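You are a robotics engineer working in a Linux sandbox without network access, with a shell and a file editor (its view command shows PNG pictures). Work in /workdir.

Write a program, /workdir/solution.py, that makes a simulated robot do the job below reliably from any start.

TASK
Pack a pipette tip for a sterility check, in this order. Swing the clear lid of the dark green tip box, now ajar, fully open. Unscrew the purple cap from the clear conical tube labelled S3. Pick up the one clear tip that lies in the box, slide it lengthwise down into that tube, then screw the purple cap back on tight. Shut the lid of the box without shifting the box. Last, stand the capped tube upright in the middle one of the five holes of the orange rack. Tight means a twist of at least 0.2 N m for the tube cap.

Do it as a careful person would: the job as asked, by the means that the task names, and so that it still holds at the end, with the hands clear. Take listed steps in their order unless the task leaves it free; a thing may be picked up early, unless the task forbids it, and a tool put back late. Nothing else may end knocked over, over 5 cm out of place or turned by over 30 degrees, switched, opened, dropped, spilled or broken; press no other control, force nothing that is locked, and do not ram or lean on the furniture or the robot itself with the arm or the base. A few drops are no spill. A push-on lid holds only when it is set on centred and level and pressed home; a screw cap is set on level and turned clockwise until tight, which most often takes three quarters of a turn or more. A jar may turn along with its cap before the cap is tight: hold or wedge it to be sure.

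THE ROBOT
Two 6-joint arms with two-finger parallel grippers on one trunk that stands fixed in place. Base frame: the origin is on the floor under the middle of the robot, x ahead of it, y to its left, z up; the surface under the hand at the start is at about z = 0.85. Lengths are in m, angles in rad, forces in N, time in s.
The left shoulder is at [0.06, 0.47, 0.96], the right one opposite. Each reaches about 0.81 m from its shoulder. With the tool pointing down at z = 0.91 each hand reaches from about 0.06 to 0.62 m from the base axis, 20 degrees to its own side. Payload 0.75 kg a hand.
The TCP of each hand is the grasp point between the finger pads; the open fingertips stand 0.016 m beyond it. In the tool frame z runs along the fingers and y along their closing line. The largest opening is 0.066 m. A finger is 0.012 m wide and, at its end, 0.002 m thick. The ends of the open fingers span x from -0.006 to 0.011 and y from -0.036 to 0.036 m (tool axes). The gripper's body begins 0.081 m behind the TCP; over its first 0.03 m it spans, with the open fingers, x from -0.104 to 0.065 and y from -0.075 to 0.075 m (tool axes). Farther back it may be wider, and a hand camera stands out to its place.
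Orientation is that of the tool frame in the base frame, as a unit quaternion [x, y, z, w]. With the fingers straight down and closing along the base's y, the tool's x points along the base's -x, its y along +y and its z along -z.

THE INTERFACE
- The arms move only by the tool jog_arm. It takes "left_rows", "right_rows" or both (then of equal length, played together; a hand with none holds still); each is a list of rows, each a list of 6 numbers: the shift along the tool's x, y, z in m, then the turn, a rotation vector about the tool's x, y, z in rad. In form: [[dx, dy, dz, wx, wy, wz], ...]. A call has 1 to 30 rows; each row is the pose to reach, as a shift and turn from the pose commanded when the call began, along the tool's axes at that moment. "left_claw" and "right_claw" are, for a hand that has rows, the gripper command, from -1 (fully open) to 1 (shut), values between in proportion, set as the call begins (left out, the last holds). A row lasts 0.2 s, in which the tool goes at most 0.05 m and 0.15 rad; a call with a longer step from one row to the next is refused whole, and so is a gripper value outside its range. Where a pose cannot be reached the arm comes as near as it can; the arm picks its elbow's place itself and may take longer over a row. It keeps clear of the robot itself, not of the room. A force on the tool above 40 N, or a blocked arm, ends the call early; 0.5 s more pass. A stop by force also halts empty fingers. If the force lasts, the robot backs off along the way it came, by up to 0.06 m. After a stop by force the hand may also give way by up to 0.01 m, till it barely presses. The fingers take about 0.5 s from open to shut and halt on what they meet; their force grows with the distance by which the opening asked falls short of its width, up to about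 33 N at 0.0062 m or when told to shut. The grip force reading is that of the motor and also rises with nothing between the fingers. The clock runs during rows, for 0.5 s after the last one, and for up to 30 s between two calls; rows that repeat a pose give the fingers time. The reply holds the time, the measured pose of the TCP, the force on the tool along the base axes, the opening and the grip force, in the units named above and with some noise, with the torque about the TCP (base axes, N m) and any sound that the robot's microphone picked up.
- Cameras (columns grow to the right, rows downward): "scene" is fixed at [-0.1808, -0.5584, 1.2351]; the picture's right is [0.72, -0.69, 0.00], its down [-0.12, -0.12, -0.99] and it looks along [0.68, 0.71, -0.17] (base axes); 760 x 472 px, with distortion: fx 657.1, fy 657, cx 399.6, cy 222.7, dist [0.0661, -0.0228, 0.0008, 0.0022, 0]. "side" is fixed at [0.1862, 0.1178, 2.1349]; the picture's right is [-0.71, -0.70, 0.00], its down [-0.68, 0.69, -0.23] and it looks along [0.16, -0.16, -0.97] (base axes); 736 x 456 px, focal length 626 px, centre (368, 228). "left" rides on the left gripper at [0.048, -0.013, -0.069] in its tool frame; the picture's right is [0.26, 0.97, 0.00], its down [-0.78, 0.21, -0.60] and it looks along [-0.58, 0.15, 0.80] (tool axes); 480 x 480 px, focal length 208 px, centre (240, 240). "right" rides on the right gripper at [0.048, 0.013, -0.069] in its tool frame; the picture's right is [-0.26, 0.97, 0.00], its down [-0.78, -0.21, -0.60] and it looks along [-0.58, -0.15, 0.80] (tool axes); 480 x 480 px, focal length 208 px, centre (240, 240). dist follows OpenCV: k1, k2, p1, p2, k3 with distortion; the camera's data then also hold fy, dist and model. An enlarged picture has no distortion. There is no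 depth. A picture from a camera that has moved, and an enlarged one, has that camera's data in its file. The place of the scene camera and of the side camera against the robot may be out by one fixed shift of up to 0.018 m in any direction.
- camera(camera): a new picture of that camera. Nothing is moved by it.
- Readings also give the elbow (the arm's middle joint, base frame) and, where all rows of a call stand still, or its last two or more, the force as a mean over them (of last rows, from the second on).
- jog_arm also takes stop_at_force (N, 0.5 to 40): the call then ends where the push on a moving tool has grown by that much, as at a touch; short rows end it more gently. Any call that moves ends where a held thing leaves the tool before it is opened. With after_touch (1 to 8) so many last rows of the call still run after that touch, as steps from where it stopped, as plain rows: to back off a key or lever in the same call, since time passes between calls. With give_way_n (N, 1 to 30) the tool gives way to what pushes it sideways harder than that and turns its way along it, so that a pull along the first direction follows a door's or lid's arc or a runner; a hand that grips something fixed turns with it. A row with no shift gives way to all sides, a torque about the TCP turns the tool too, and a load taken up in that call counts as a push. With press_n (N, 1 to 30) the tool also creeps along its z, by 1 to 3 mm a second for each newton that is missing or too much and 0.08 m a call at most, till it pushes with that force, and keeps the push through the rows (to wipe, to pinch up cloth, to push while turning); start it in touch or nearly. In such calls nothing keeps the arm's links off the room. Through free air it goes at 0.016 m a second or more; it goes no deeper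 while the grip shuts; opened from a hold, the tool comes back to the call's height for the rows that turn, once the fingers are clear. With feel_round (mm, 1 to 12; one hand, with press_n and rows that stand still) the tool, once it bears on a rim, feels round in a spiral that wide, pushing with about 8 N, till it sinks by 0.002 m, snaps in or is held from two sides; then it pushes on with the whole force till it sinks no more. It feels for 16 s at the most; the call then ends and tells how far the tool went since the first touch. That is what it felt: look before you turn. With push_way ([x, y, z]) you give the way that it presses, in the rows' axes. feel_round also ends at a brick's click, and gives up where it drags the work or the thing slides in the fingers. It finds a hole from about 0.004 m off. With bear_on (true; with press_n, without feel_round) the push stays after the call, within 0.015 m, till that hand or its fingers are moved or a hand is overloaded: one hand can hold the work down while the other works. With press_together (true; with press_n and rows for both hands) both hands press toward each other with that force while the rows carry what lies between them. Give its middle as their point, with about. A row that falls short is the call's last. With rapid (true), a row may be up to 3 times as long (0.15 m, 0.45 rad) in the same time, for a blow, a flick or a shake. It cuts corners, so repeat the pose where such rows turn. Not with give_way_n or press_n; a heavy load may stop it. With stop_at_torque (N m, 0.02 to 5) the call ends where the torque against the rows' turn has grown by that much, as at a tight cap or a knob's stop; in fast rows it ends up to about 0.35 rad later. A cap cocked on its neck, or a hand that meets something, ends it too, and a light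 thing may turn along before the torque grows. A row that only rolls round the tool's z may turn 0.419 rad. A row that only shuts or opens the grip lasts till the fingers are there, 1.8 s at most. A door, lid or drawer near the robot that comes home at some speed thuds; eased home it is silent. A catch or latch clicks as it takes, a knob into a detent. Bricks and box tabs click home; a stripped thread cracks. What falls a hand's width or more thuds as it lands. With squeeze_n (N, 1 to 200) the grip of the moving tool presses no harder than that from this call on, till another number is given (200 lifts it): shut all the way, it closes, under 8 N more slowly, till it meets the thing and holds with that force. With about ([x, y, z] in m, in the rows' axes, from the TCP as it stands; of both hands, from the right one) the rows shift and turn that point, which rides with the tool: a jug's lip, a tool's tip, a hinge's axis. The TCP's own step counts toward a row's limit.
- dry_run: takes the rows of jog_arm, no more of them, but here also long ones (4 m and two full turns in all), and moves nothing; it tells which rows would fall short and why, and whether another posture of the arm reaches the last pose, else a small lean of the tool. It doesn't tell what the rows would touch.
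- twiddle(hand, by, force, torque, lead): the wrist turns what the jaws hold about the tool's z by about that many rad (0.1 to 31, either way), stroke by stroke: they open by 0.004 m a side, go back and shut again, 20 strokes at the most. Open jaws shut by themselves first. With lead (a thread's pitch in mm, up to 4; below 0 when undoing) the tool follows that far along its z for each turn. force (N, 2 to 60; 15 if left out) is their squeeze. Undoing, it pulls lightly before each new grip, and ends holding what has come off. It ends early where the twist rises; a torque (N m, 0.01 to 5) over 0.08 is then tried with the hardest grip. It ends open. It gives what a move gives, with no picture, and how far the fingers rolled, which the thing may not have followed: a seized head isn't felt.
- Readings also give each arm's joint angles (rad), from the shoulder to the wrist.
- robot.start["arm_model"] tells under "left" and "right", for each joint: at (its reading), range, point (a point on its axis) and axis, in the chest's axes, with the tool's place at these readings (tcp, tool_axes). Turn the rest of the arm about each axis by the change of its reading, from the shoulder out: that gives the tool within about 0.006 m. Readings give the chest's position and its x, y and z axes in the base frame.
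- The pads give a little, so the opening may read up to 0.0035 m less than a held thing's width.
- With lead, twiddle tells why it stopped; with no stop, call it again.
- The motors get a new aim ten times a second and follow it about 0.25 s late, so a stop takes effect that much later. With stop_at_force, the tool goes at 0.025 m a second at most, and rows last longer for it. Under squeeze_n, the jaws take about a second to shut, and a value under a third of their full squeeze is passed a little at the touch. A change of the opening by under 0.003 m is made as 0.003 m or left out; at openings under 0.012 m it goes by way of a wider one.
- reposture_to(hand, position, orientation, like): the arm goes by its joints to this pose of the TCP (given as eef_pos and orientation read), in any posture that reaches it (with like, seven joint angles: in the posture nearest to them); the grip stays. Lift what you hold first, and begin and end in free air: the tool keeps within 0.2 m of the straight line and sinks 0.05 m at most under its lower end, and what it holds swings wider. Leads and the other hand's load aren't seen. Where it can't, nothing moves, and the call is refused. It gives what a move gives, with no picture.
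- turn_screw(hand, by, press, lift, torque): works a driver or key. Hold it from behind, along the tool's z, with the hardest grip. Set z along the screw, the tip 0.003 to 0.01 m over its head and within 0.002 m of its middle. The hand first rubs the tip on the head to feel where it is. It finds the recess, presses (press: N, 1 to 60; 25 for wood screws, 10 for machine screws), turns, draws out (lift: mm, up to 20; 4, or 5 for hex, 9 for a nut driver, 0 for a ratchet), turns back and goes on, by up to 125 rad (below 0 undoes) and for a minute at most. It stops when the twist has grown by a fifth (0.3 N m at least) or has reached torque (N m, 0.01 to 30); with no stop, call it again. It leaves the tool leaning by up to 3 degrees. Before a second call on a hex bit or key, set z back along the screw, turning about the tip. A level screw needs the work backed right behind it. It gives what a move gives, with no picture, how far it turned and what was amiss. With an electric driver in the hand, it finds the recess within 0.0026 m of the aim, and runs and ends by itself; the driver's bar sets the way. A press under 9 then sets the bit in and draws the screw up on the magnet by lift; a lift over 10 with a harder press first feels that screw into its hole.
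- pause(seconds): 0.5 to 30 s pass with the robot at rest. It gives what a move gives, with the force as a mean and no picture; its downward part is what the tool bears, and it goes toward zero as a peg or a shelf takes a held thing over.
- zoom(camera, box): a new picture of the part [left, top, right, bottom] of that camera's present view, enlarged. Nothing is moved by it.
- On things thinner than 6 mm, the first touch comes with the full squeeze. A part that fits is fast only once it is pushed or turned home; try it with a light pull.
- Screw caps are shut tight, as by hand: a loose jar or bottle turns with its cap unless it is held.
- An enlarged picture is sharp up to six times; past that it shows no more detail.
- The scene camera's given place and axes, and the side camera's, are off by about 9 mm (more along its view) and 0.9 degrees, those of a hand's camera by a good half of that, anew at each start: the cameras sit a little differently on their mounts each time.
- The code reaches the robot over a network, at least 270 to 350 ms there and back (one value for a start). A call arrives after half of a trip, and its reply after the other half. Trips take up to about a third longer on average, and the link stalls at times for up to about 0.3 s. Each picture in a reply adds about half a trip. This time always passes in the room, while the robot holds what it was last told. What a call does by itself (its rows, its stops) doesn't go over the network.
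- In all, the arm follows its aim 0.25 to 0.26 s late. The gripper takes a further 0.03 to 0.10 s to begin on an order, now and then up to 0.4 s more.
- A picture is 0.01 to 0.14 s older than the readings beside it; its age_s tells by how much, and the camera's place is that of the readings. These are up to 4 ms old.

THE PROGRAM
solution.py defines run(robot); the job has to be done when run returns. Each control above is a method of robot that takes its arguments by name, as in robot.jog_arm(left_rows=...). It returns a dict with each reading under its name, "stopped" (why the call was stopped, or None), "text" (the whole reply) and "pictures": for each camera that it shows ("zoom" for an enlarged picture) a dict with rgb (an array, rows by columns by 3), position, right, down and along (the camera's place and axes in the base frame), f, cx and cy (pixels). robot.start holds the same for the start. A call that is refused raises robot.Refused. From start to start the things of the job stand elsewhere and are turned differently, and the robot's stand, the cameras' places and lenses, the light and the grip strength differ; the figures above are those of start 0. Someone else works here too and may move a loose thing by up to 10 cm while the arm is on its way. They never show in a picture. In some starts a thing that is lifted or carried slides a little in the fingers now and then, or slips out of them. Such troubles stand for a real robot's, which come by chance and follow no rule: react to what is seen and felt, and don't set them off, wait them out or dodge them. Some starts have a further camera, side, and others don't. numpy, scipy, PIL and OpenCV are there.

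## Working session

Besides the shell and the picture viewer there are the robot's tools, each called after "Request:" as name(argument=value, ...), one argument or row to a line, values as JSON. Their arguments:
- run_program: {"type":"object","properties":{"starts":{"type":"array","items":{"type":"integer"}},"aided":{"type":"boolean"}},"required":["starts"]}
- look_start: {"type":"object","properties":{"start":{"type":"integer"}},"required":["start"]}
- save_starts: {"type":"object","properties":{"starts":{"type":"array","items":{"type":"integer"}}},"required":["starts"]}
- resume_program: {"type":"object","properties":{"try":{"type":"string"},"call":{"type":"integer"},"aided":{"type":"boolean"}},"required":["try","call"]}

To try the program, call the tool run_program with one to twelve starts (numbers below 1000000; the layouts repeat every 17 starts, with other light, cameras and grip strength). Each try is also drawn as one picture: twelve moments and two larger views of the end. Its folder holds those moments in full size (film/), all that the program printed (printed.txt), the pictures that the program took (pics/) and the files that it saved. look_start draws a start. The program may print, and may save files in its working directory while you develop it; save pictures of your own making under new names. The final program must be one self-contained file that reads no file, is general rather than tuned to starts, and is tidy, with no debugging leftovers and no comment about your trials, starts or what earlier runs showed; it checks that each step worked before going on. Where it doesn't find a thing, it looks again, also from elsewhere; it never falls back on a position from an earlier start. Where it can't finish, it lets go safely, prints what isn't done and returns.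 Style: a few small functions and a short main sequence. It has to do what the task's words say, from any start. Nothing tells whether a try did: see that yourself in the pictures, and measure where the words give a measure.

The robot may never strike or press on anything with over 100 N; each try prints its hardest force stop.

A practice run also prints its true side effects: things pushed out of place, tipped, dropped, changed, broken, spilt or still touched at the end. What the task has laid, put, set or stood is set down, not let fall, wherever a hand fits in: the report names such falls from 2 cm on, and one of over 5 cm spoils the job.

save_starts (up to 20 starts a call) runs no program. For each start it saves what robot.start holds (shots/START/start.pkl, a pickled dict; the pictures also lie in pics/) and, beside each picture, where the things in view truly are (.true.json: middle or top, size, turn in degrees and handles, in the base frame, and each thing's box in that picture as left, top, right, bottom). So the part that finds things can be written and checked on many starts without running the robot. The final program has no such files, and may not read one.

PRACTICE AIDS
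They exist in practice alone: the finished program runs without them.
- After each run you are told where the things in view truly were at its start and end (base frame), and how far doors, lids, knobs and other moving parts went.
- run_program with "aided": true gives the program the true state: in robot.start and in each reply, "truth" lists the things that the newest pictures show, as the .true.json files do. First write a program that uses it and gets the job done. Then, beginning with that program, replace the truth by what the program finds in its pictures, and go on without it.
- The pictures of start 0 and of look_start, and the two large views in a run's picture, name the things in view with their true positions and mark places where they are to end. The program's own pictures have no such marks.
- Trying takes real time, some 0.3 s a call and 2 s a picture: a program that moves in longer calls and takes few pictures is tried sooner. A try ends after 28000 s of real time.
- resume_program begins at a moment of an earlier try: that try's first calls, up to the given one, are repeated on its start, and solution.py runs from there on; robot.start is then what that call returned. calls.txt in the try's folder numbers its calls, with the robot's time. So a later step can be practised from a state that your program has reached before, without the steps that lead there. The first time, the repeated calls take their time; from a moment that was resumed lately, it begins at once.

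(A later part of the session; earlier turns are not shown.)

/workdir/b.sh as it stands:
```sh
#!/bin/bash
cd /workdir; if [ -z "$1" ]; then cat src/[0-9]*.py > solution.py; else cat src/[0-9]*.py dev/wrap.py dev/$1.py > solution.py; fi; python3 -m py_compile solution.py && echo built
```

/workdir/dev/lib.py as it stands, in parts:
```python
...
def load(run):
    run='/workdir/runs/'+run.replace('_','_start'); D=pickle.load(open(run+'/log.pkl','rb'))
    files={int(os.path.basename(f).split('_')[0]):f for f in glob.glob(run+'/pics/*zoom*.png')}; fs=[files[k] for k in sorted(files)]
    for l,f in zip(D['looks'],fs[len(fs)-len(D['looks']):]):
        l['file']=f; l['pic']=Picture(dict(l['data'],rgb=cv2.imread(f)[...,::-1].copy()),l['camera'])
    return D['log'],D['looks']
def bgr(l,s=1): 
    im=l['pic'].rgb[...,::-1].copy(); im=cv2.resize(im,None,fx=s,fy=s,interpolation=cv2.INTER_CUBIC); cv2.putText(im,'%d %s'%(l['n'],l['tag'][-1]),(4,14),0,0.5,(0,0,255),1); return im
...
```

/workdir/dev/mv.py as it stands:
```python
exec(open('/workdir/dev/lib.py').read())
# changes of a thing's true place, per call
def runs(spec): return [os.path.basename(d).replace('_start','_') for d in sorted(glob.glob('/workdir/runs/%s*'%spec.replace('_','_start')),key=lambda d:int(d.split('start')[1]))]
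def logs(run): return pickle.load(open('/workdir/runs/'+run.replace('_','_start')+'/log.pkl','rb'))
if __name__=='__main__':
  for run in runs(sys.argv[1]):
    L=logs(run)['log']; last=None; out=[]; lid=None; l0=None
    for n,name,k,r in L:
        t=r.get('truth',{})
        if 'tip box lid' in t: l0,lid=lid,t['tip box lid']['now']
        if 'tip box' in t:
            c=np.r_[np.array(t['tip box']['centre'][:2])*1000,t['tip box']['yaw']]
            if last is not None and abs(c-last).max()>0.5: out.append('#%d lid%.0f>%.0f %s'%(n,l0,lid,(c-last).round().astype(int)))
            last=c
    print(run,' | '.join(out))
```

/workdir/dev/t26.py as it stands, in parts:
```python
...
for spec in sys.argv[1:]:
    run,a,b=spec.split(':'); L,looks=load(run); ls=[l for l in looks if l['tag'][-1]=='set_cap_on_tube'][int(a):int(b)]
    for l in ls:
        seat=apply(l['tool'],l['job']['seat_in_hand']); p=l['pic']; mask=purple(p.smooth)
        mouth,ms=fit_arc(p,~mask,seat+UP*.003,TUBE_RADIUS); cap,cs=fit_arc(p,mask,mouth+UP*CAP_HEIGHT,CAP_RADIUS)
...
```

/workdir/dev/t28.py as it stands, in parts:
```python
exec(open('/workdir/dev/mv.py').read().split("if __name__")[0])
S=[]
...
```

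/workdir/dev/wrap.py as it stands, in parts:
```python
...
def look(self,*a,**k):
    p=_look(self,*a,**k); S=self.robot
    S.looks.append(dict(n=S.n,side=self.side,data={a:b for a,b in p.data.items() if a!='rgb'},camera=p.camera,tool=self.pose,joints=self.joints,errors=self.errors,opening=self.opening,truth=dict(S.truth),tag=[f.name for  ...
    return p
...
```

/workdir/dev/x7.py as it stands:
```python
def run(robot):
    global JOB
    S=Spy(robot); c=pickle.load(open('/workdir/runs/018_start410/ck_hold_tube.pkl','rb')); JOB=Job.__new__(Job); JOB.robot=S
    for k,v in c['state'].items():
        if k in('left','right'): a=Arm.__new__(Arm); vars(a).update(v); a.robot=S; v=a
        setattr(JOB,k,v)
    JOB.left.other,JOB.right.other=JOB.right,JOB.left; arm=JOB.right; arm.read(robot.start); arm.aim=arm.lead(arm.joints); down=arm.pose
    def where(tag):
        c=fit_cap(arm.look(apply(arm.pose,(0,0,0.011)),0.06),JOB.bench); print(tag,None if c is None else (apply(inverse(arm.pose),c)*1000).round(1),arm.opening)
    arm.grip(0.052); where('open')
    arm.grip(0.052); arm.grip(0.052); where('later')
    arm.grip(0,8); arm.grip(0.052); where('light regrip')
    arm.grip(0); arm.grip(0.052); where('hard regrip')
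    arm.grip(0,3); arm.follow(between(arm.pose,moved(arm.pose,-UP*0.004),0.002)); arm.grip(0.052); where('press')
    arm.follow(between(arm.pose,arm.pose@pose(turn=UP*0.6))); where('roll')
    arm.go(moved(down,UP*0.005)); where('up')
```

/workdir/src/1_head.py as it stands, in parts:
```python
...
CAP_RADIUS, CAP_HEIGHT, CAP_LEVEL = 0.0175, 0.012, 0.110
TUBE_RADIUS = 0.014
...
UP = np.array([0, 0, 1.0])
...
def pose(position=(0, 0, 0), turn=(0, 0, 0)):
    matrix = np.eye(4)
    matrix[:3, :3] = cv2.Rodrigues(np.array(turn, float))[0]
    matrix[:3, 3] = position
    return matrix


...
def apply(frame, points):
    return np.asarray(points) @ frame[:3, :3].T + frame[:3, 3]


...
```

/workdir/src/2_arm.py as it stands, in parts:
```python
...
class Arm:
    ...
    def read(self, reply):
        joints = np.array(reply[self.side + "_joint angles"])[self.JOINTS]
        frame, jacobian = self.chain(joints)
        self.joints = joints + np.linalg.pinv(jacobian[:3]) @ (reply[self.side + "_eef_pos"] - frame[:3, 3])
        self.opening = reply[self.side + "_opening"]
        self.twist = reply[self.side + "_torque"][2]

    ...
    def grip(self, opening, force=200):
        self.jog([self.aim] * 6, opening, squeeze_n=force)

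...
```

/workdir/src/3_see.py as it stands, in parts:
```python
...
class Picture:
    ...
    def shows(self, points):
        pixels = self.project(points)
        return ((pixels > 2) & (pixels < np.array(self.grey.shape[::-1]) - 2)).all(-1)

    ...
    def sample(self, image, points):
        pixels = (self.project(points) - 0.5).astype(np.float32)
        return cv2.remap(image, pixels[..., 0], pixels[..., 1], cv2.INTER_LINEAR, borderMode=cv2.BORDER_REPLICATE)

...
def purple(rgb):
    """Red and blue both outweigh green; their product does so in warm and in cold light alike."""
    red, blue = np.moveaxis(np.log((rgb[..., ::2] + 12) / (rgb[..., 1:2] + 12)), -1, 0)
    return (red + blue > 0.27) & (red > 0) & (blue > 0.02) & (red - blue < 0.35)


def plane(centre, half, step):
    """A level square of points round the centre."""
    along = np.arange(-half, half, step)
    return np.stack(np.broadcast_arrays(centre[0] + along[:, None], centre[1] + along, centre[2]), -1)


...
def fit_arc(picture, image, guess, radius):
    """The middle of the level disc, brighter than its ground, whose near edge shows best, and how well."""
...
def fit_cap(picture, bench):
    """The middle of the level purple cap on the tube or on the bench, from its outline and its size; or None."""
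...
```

Request:
resume_program(
  try="018_start410",
  call=172,
)

```text
start 410: the program ran to its end; ended at 347 s after 19 calls; force stops 0; side effects: sample is still touched; picture: runs/019_start410/film.png
truly, at the start (base frame, m): tip box lid middle [0.437, -0.15, 0.972], turned to 29.8 degrees (shut 0.0, open 115.0); sample tube middle [0.46, -0.037, 0.906], turned 147.0 degrees; fresh pipette tip middle [0.399, -0.194, 0.943], turned 8.0 degrees; tube rack hole 3 top [0.463, 0.11, 0.854], turned -90.0 degrees; tip box middle [0.42, -0.15, 0.895], turned -90.0 degrees; tube cap middle [0.46, -0.037, 0.96], turned 147.0 degrees; sample pot cap middle [0.569, -0.096, 0.901], turned -90.0 degrees; dispensing stand middle [0.41, 0.725, 0.98], turned -90.0 degrees; hand pipette middle [0.59, -0.45, 0.985], turned -90.0 degrees; sample pot middle [0.569, -0.096, 0.877], turned -90.0 degrees; glass vial middle [0.62, -0.011, 0.943], turned -77.0 degrees; glass vial middle [0.62, 0.005, 0.943], turned -64.0 degrees
truly, at the end (base frame, m): tip box lid middle [0.513, -0.15, 0.963], turned to 115.0 degrees (shut 0.0, open 115.0); sample tube middle [0.29, -0.038, 0.907], turned 140.0 degrees; fresh pipette tip middle [0.4, -0.195, 0.943], turned 8.0 degrees; tube rack hole 3 top [0.463, 0.11, 0.854], turned -90.0 degrees; tube cap middle [0.285, -0.176, 0.856], turned -168.0 degrees; tip box middle [0.421, -0.15, 0.895], turned -90.0 degrees; tube rack middle [0.463, 0.11, 0.877], turned -90.0 degrees; sample pot cap middle [0.569, -0.096, 0.901], turned -90.0 degrees; sample pot middle [0.569, -0.096, 0.877], turned -90.0 degrees; glass vial middle [0.62, -0.011, 0.943], turned -77.0 degrees; glass vial middle [0.62, 0.005,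 0.943], turned -64.0 degrees; glass vial middle [0.62, 0.021, 0.943], turned -101.0 degrees; glass vial middle [0.62, 0.037, 0.943], turned -88.0 degrees; glass vial middle [0.62, 0.053, 0.943], turned -75.0 degrees; tip drawer middle [0.425, -0.45, 0.716], slid to 0.0 (shut 0.0, open 0.38); glass vial middle [0.62, 0.07, 0.943], turned -62.0 degrees
truly, parts that move: tip box lid turns from 0 (shut) to 115 (open) degrees: 29.8 at the start, 29.8 to 115 on the way, 115 at the end; tip drawer slides from 0 (shut) to 380 (open) mm: 0 at the start, 0 to 0 on the way, 0 at the end
open [ 0.4 -0.1 13. ] 0.0519
later [ 0.5 -0.7 13.5] 0.0519
light regrip [ 0.1  0.3 13.9] 0.0516
hard regrip [ 0.7  0.1 13.9] 0.0519
press [ 0.2 -0.1 13. ] 0.0519
roll [ 0.8 -0.9 13.1] 0.0519
up [ 0.7  1.4 18.5] 0.0519
```

Request:
resume_program(
  try="018_start410",
  call=173,
)

```text
start 410: the program ran to its end; ended at 349 s after 19 calls; force stops 0; side effects: sample is still touched; picture: runs/020_start410/film.png
truly, at the start (base frame, m): tip box lid middle [0.437, -0.15, 0.972], turned to 29.8 degrees (shut 0.0, open 115.0); sample tube middle [0.46, -0.037, 0.906], turned 147.0 degrees; fresh pipette tip middle [0.399, -0.194, 0.943], turned 8.0 degrees; tube rack hole 3 top [0.463, 0.11, 0.854], turned -90.0 degrees; tip box middle [0.42, -0.15, 0.895], turned -90.0 degrees; tube cap middle [0.46, -0.037, 0.96], turned 147.0 degrees; sample pot cap middle [0.569, -0.096, 0.901], turned -90.0 degrees; dispensing stand middle [0.41, 0.725, 0.98], turned -90.0 degrees; hand pipette middle [0.59, -0.45, 0.985], turned -90.0 degrees; sample pot middle [0.569, -0.096, 0.877], turned -90.0 degrees; glass vial middle [0.62, -0.011, 0.943], turned -77.0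 degrees; glass vial middle [0.62, 0.005, 0.943], turned -64.0 degrees
truly, at the end (base frame, m): tip box lid middle [0.513, -0.15, 0.963], turned to 115.0 degrees (shut 0.0, open 115.0); sample tube middle [0.29, -0.038, 0.907], turned 140.0 degrees; fresh pipette tip middle [0.4, -0.195, 0.943], turned 8.0 degrees; tube rack hole 3 top [0.463, 0.11, 0.854], turned -90.0 degrees; tube cap middle [0.285, -0.176, 0.856], turned -168.0 degrees; tip box middle [0.421, -0.15, 0.895], turned -90.0 degrees; tube rack middle [0.463, 0.11, 0.877], turned -90.0 degrees; sample pot cap middle [0.569, -0.096, 0.901], turned -90.0 degrees; sample pot middle [0.569, -0.096, 0.877], turned -90.0 degrees; glass vial middle [0.62, -0.011, 0.943], turned -77.0 degrees; glass vial middle [0.62, 0.005, 0.943], turned -64.0 degrees; glass vial middle [0.62, 0.021, 0.943], turned -101.0 degrees; glass vial middle [0.62, 0.037, 0.943], turned -88.0 degrees; glass vial middle [0.62, 0.053, 0.943], turned -75.0 degrees; tip drawer middle [0.425, -0.45, 0.716], slid to 0.0 (shut 0.0, open 0.38); glass vial middle [0.62, 0.07, 0.943], turned -62.0 degrees
truly, parts that move: tip box lid turns from 0 (shut) to 115 (open) degrees: 29.8 at the start, 29.8 to 115 on the way, 115 at the end; tip drawer slides from 0 (shut) to 380 (open) mm: 0 at the start, 0 to 0 on the way, 0 at the end
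open [ 0.4 -0.3 13.3] 0.0519
later [ 0.5 -0.7 13.3] 0.0519
light regrip [ 0.4  0.2 14. ] 0.0516
hard regrip [ 0.6  0.2 14.2] 0.0519
press [ 0.9  0.2 13.3] 0.0519
roll [ 1.  -1.6 13.1] 0.0519
up [ 0.7  1.7 18.7] 0.0519
```

```bash
cd /workdir; python3 - <<'E'
s=open('dev/x7.py').read()
a=s.index("    arm.grip(0.052); where('open')")
s=s[:a]+'''    where('at once')
    for i in range(4): S.pause(seconds=4); where('wait')
'''
s=s.replace("c=fit_cap(arm.look(apply(arm.pose,(0,0,0.011)),0.06),JOB.bench)","p=arm.look(); c=fit_cap(p,JOB.bench+0.07); c=fit_cap(p,JOB.bench) if c is None else c")
open('dev/x7.py','w').write(s)
E
./b.sh x7
```

```text
built
```

Request:
resume_program(
  try="018_start410",
  call=175,
)

```text
start 410: the program ran to its end; ended at 342 s after 9 calls; force stops 0; side effects: sample is still touched; picture: runs/021_start410/film.png
truly, at the start (base frame, m): tip box lid middle [0.437, -0.15, 0.972], turned to 29.8 degrees (shut 0.0, open 115.0); sample tube middle [0.46, -0.037, 0.906], turned 147.0 degrees; fresh pipette tip middle [0.399, -0.194, 0.943], turned 8.0 degrees; tube rack hole 3 top [0.463, 0.11, 0.854], turned -90.0 degrees; tip box middle [0.42, -0.15, 0.895], turned -90.0 degrees; tube cap middle [0.46, -0.037, 0.96], turned 147.0 degrees; sample pot cap middle [0.569, -0.096, 0.901], turned -90.0 degrees; dispensing stand middle [0.41, 0.725, 0.98], turned -90.0 degrees; hand pipette middle [0.59, -0.45, 0.985], turned -90.0 degrees; sample pot middle [0.569, -0.096, 0.877], turned -90.0 degrees; glass vial middle [0.62, -0.011, 0.943], turned -77.0 degrees; glass vial middle [0.62, 0.005, 0.943], turned -64.0 degrees
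truly, at the end (base frame, m): tip box lid middle [0.513, -0.15, 0.963], turned to 115.0 degrees (shut 0.0, open 115.0); sample tube middle [0.29, -0.038, 0.907], turned 140.0 degrees; fresh pipette tip middle [0.4, -0.195, 0.943], turned 8.0 degrees; tube rack hole 3 top [0.463, 0.11, 0.854], turned -90.0 degrees; tube cap middle [0.285, -0.178, 0.856], turned -168.0 degrees; tip box middle [0.421, -0.15, 0.895], turned -90.0 degrees; tube rack middle [0.463, 0.11, 0.877], turned -90.0 degrees; sample pot cap middle [0.569, -0.096, 0.901], turned -90.0 degrees; sample pot middle [0.569, -0.096, 0.877], turned -90.0 degrees; glass vial middle [0.62, -0.011, 0.943], turned -77.0 degrees; glass vial middle [0.62, 0.005, 0.943], turned -64.0 degrees; glass vial middle [0.62, 0.021, 0.943], turned -101.0 degrees; glass vial middle [0.62, 0.037, 0.943], turned -88.0 degrees; glass vial middle [0.62, 0.053, 0.943], turned -75.0 degrees; glass vial middle [0.62, 0.07, 0.943], turned -62.0 degrees; glass vial middle [0.62, 0.086, 0.943], turned -99.0 degrees
truly, parts that move: tip box lid turns from 0 (shut) to 115 (open) degrees: 29.8 at the start, 29.8 to 115 on the way, 115 at the end; tip drawer slides from 0 (shut) to 380 (open) mm: 0 at the start, 0 to 0 on the way, 0 at the end
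at once [ 2.3 -0.7 74.6] 0.066
wait [ 2.2 -0.7 74.8] 0.066
wait [ 2.3 -0.7 74.6] 0.066
wait [ 2.3 -0.7 74.6] 0.066
wait [ 2.2 -0.6 74.6] 0.066
```

```bash
cd /workdir; cat > dev/t29.py <<'E'
exec(open('/workdir/dev/mv.py').read().split("if __name__")[0])
def fit2(picture, mouth):
    shade = np.log(picture.smooth[..., 1] + 12)
    mouth2, mouth_score = fit_arc(picture, shade*.5, mouth, TUBE_RADIUS)
    cap, cap_score = fit_arc(picture, purple(picture.smooth), mouth2 + UP * CAP_HEIGHT, CAP_RADIUS)
    return mouth2,cap,mouth_score,cap_score
ims=[]
for run in runs('016')+runs('017')+runs('018'):
    L,looks=load(run); out=run
    for l in [l for l in looks if l['tag'][-1]=='set_cap_on_tube'][:4]:
        seat=apply(l['tool'],l['job']['seat_in_hand']) if l['job'].get('seat_in_hand') is not None else None
        if seat is None: continue
        m,c,a,b=fit2(l['pic'],seat+UP*.003); s=(m-c)[:2]*1000
        out+=' | m%s s%s %.1f %.1f'%(((m-seat)[:2]*1000).round(1),s.round(1),a,b)
        if 'tube cap' in l['truth']: out+=' e%s'%(s-(np.subtract(l['truth']['sample tube']['centre'],l['truth']['tube cap']['centre'])*1000)[:2]).round()
    print(out.replace('  ',' ').replace('[ ','['))
E
python3 dev/t29.py
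```

```text
016_102 | m[-3.8 7. ] s[35. 35.] 0.7 0.0 e[35. 34.] | m[0.2 -0.6] s[1.8 -1. ] 1.8 0.9 e[2. -2.]
016_104 | m[-1.4 15.8] s[35. 35.] 0.7 0.0 e[37. 36.] | m[0.2 0.6] s[0.6 -1. ] 1.9 1.0 e[3. -2.]
016_106 | m[-0.6 15.8] s[35. 35.] 1.0 0.0 e[36. 34.] | m[2.6 1. ] s[2.6 -2.6] 2.0 1.0 e[3. -3.]
016_107 | m[-4.6 14.6] s[35. 35.] 0.7 0.0 e[32. 35.] | m[0.2 0.2] s[2.2 -2.6] 1.9 1.1 e[1. -3.]
016_110 | m[-3.4 19.8] s[35. 35.] 0.8 0.0 e[35. 34.] | m[0.6 -0.2] s[1.4 -1. ] 1.9 1.0 e[1. -1.]
016_112 | m[-3. -8.6] s[15.4 29.8] 0.7 0.4 e[16. 33.] | m[-1.8 -1.4] s[1. -3.4] 1.6 1.1 e[1. -1.] | m[-1.8 -1. ] s[-1.8 -3.8] 1.3 1.1 e[2. -1.] | m[-1.8 -1. ] s[-1.4 -5.4] 1.4 1.1 e[1. -0.]
016_114 | m[-16.2 -7.8] s[6.2 33.4] 0.7 0.3 e[7. 29.] | m[-0.2 1.8] s[3.4 -1. ] 1.7 0.9 e[3. -4.]
016_115 | m[-1.4 9.8] s[35. 35.] 0.7 0.0 e[35. 32.] | m[0.6 0.6] s[1.8 -0.6] 1.8 1.0 e[2. -5.]
016_116 | m[21.4 -1. ] s[35. 35.] 0.7 0.0 e[36. 34.] | m[0.6 1.4] s[1.8 -1. ] 1.8 1.1 e[1. -3.]
016_118
016_122 | m[3.4 15. ] s[35. 35.] 0.7 0.0 e[35. 37.] | m[-1.8 -2.2] s[2.2 -3.4] 1.9 1.0 e[2. -2.] | m[-1.4 -2.2] s[-0.6 -3.8] 1.6 0.9 e[3. -2.] | m[-1.8 -2.2] s[-0.2 -5. ] 1.6 1.0 e[2. -1.]
016_128 | m[3.8 13.4] s[35. 35.] 0.8 0.0 e[34. 33.] | m[-0.6 1. ] s[-3. 5.] 1.8 1.0 e[-3. 2.]
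017_106 | m[3. 0.6] s[2.2 -5. ] 1.9 1.1 e[1. 1.] | m[3. 0.6] s[-1.8 -1. ] 1.9 1.1 e[0. 1.] | m[2.2 1. ] s[0.2 -2.2] 2.0 1.0 e[-1. 2.]
017_112 | m[0.2 -0.2] s[1.8 -6.2] 1.8 1.2 e[1. -0.] | m[0.2 -0.2] s[-1. -0.2] 1.9 1.1 e[0. 1.]
017_118 | m[-1.8 -1. ] s[1. -5.] 1.7 1.1 e[0. 0.]
017_122 | m[-1.4 -2.2] s[1.8 -3.4] 1.9 1.1 e[-0. 1.] | m[-1.4 -2.2] s[-0.2 -0.6] 1.9 1.1 e[-0. 0.] | m[-1.4 -2.2] s[-0.2 -0.6] 1.9 1.1 e[-0. 0.]
017_201 | m[3.8 3. ] s[2.6 -1.8] 1.7 0.9 e[-0. -1.] | m[3.8 3. ] s[3.8 -2.6] 1.7 0.9 e[1. -1.] | m[3.4 3.4] s[4.2 -4.2] 1.7 0.9 e[0. -0.] | m[3.8 3.4] s[5. -5.4] 1.7 0.9 e[1. -0.]
017_222 | m[1.4 1.8] s[1. -5.] 1.8 1.2 e[0. 0.]
017_243 | m[0.6 0.6] s[1.8 -4.6] 1.9 1.1 e[-0. 0.]
017_264 | m[-1. 1.] s[1.8 -2.2] 1.9 1.1 e[1. -0.] | m[-0.6 1. ] s[-1.4 0.2] 1.9 1.1 e[-0. 0.]
017_285
017_306
017_327 | m[3. 0.6] s[2.2 -4.6] 1.8 1.1 e[0. 0.]
017_348 | m[0.2 0.2] s[3. -5.] 1.8 1.0 e[0. 0.]
018_201 | m[2.2 1.8] s[2.2 -4.6] 1.6 1.1 | m[2.6 2.2] s[5. -8.2] 1.7 1.0 | m[2.6 2.2] s[6.6 -7.8] 1.4 0.9 | m[2.2 1.8] s[0.6 -4.6] 1.6 1.1
018_285 | m[1.4 -0.2] s[2.2 -5. ] 1.9 1.1
018_306 | m[0.6 -1. ] s[2.6 -4.2] 1.7 1.2 | m[0.6 -1.4] s[-0.6 1. ] 1.6 1.2 | m[0.6 -1. ] s[0.2 -0.2] 1.6 1.2
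018_401 | m[-0.2 0.6] s[2.2 -4.2] 1.8 1.1 | m[-0.2 0.6] s[-1.8 -0.2] 1.7 1.1
018_402 | m[-1.4 -0.2] s[3. -2.2] 1.9 1.1 | m[-1.4 -0.2] s[5. -7.] 1.8 1.1 | m[-1.8 -0.2] s[4.6 -10.6] 1.5 0.9 | m[-1.8 -0.2] s[8.2 -13.4] 1.3 0.8
018_403 | m[0.2 1. ] s[2.2 -2.6] 1.8 1.1 | m[0.2 0.6] s[1. 0.6] 1.6 1.0
018_404 | m[0.6 1. ] s[2.2 -3. ] 1.9 1.0 | m[0.6 1. ] s[-0.6 -0.6] 1.9 1.0 | m[1. 1.4] s[-0.6 -2.2] 1.7 1.1 | m[0.6 1.4] s[-0.6 -0.6] 1.9 1.1
018_405 | m[1.8 1. ] s[2.6 -4.2] 1.8 1.1 | m[1.8 1. ] s[5.4 -7. ] 1.8 1.1 | m[1.8 1.4] s[5. -6.2] 1.6 0.8 | m[1.4 1. ] s[8.6 -13. ] 1.1 0.6
018_406 | m[0.2 -0.2] s[1.8 -5. ] 1.8 1.3 | m[0.6 0.2] s[-1.4 -1. ] 1.8 1.2 | m[0.2 -0.6] s[-1.  2.2] 1.7 1.2
018_407 | m[-2.6 0.6] s[2.2 -2.6] 1.9 1.0
018_409 | m[1.8 2.6] s[3. -2.2] 1.8 1.1 | m[1.8 2.6] s[-2.6 4.6] 1.4 1.1
018_410 | m[-0.2 1.4] s[1.8 -4.2] 1.4 1.1 | m[-0.2 1.8] s[-0.2 0.2] 1.5 1.1 | m[-0.2 2.2] s[-0.2 0.6] 1.5 1.1 | m[-0.2 2.2] s[0.6 0.6] 1.6 1.1
```

```bash
cd /workdir; cat > dev/t25.py <<'E'
exec(open('/workdir/dev/mv.py').read().split("if __name__")[0])
ims=[]
for run in ['018_285','018_306','018_402','018_409']:
    L,looks=load(run); ls=[l for l in looks if l['tag'][-1] in('look_into_tube','pack_tip')][-6:]
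    ims+=[cv2.resize(bgr(l),(266,266),interpolation=cv2.INTER_AREA) for l in ls]
for run in runs('018'):
    L,looks=load(run); ls=[l for l in looks if l['tag'][-1] in('look_into_tube','pack_tip')][-1:]
    ims+=[cv2.resize(bgr(l),(266,266),interpolation=cv2.INTER_AREA) for l in ls]
while len(ims)%6: ims.append(ims[0]*0)
cv2.imwrite('v/a.png',np.vstack([np.hstack(ims[i:i+6]) for i in range(0,len(ims),6)]))
E
python3 dev/t25.py
```

```text
(no output)
```

View /workdir/v/a.png

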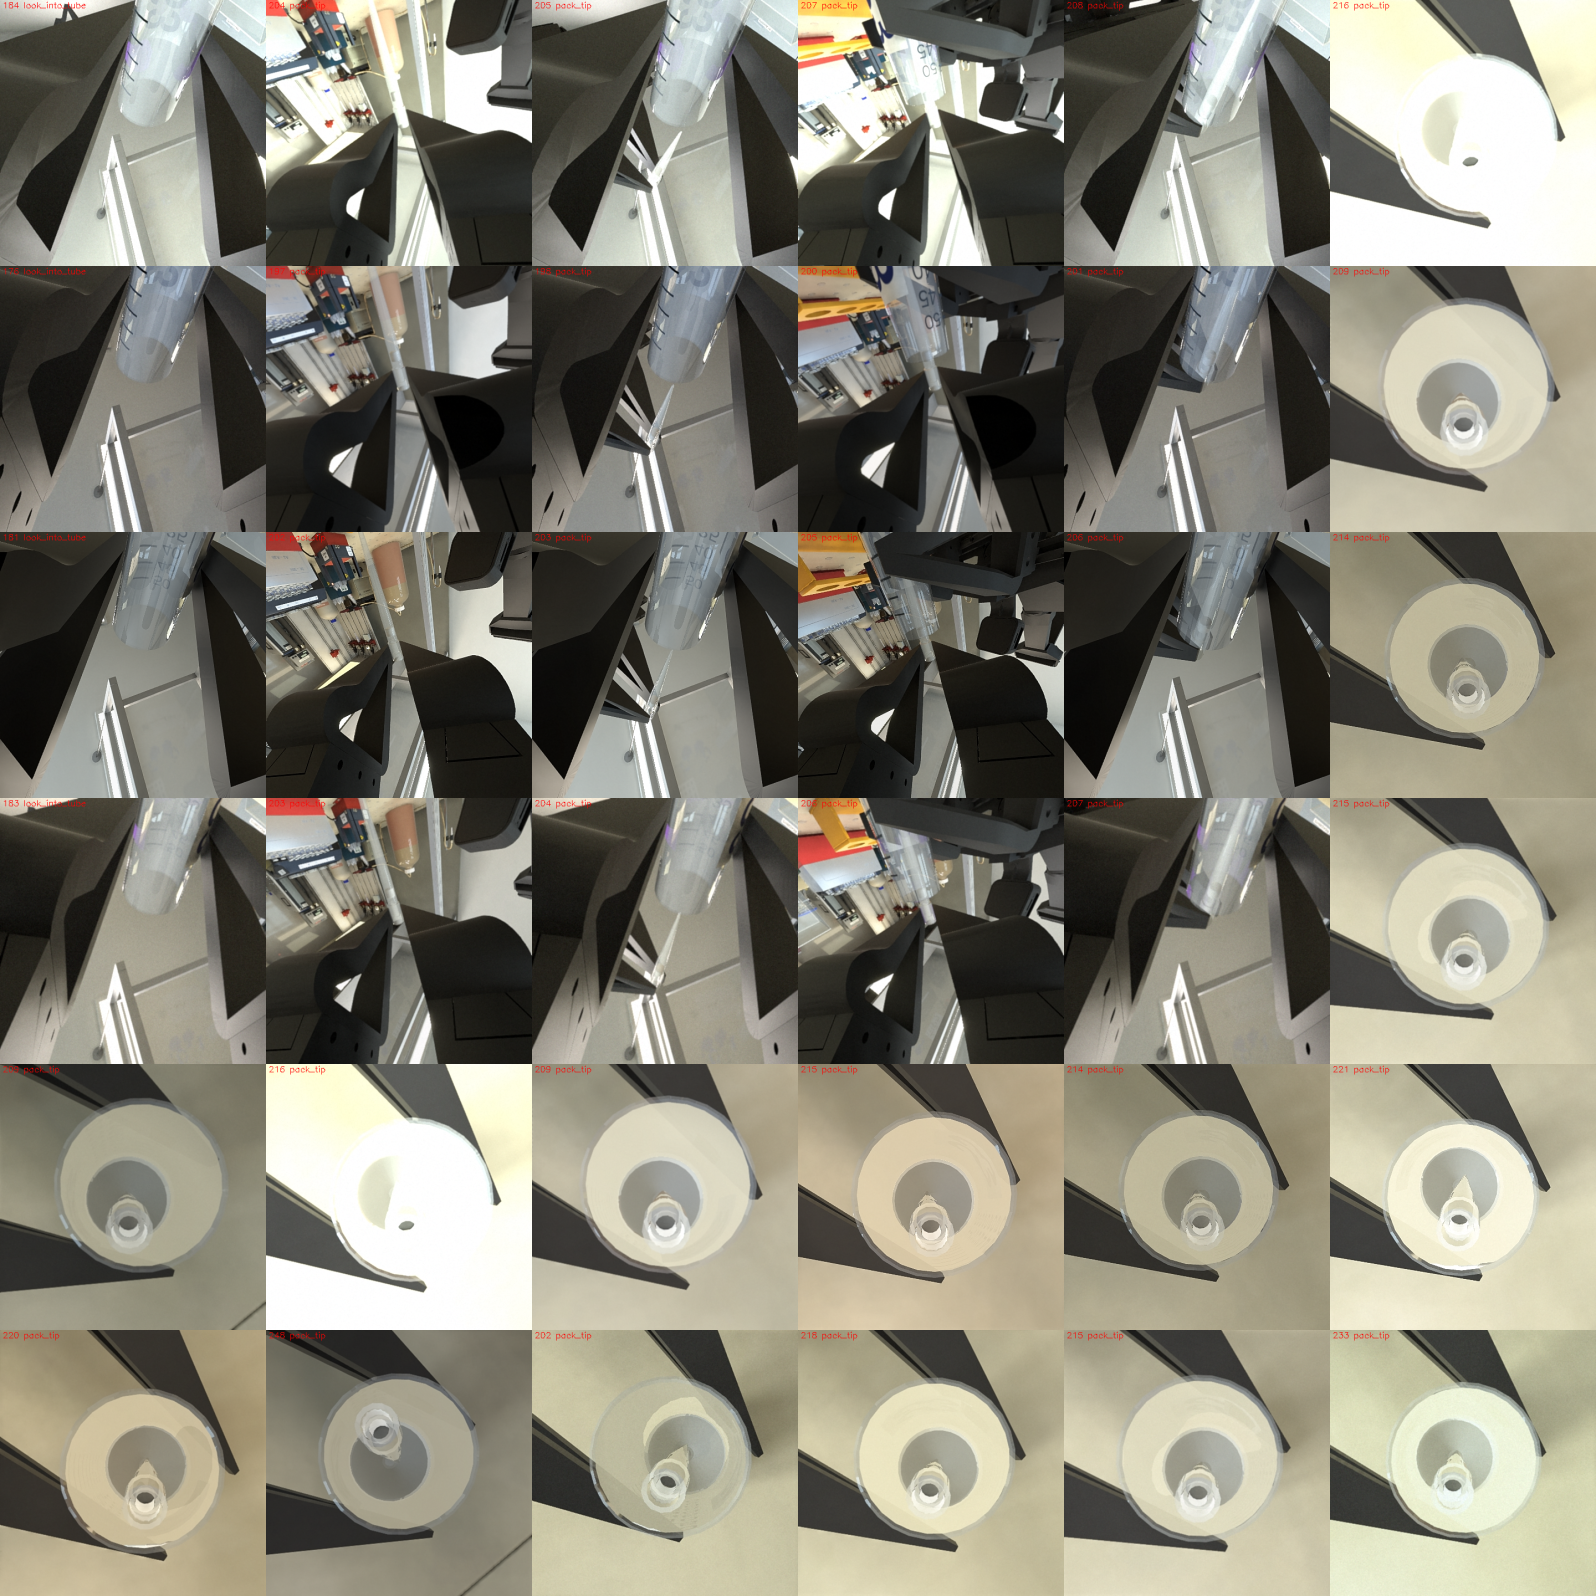

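```bash
cd /workdir; cat > dev/t30.py <<'E'
exec(open('/workdir/dev/mv.py').read().split("if __name__")[0])
def spots(picture, guess, radius):
    points = plane(guess, 35 * radius, radius / 7.4)
    image = np.log(picture.sample(picture.grey, points) + 20)
    xx, yy, xy = (ndimage.gaussian_filter(image, 4.4, order=order) * 4.4 ** 2 for order in ((2, 0), (0, 2), (1, 1)))
    spot = ((xx + yy) / 2 - np.hypot((xx - yy) / 2, xy)) * ndimage.binary_erosion(picture.shows(points), iterations=7)
    m=(spot == ndimage.maximum_filter(spot, 11)) & (spot > 0.004)
    return points[m],spot[m]
def fit_swing(before, after, tip):
    angles = np.radians(np.arange(-30, 30.5, 0.5))
    points = np.array([apply(tip @ pose(turn=(0, angle, 0)), np.linspace((0.03, 0, 0), (0.075, 0, 0), 40)) for angle in angles])
    change = np.subtract(*(np.log(p.sample(p.smooth[..., 2], points) + 20) for p in (after, before)))
    change = np.clip(abs(change - np.median(change)), 0, 0.1)
    line = ndimage.gaussian_filter1d(change.mean(1), 2)
    ridge = line - ndimage.grey_opening(line, 25)
    return angles[ridge.argmax()], ridge.max(), np.sort(ridge[abs(np.arange(len(ridge))-ridge.argmax())>10])[-1]
for run in runs('018'):
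    L,looks=load(run); ls=[l for l in looks if l['tag'][-1] in('look_into_tube','pack_tip')][-6:]
    l=ls[-1]; seat=apply(l['other'],l['job']['seat_in_hand']); P,s=spots(l['pic'],seat-UP*0.02,0.0018); d=np.linalg.norm((P-seat)[:,:2],axis=1); o=np.argsort(-s)
    out=run+' '+' '.join('%.3f@%.0f'%(s[k],d[k]*1000) for k in o[:4] if d[k]<0.02)
    a,r,r2=fit_swing(ls[0]['pic'],ls[2]['pic'],ls[2]['other']@ls[2]['job']['held'])
    print(out,'| swing %.1f %.3f %.3f'%(np.degrees(a),r,r2))
E
python3 dev/t30.py
```

```text
018_201 0.136@5 0.125@16 0.110@20 0.050@15 | swing -2.5 0.056 0.013
018_285 0.148@19 0.138@18 0.131@5 0.088@18 | swing -4.5 0.054 0.008
018_306 0.166@18 0.162@5 0.098@17 | swing -1.5 0.046 0.005
018_401 0.132@17 0.123@6 0.097@18 0.080@18 | swing 0.0 0.059 0.019
018_402 0.162@18 0.157@16 0.103@5 0.089@19 | swing 1.5 0.041 0.009
018_403 0.180@17 0.163@18 0.150@5 0.077@17 | swing -5.0 0.065 0.009
018_404 0.192@18 0.178@6 0.134@19 0.100@17 | swing -2.0 0.052 0.018
018_405 0.155@7 0.130@16 0.090@19 0.059@17 | swing -2.0 0.064 0.024
018_406 0.207@5 0.175@17 0.164@16 0.070@18 | swing -2.0 0.048 0.005
018_407 0.181@17 0.151@6 0.144@17 0.086@19 | swing 0.5 0.065 0.021
018_409 0.163@15 0.155@18 0.144@4 | swing -3.0 0.065 0.016
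018_410 0.177@5 0.175@16 0.129@18 0.066@19 | swing -2.5 0.066 0.020
```

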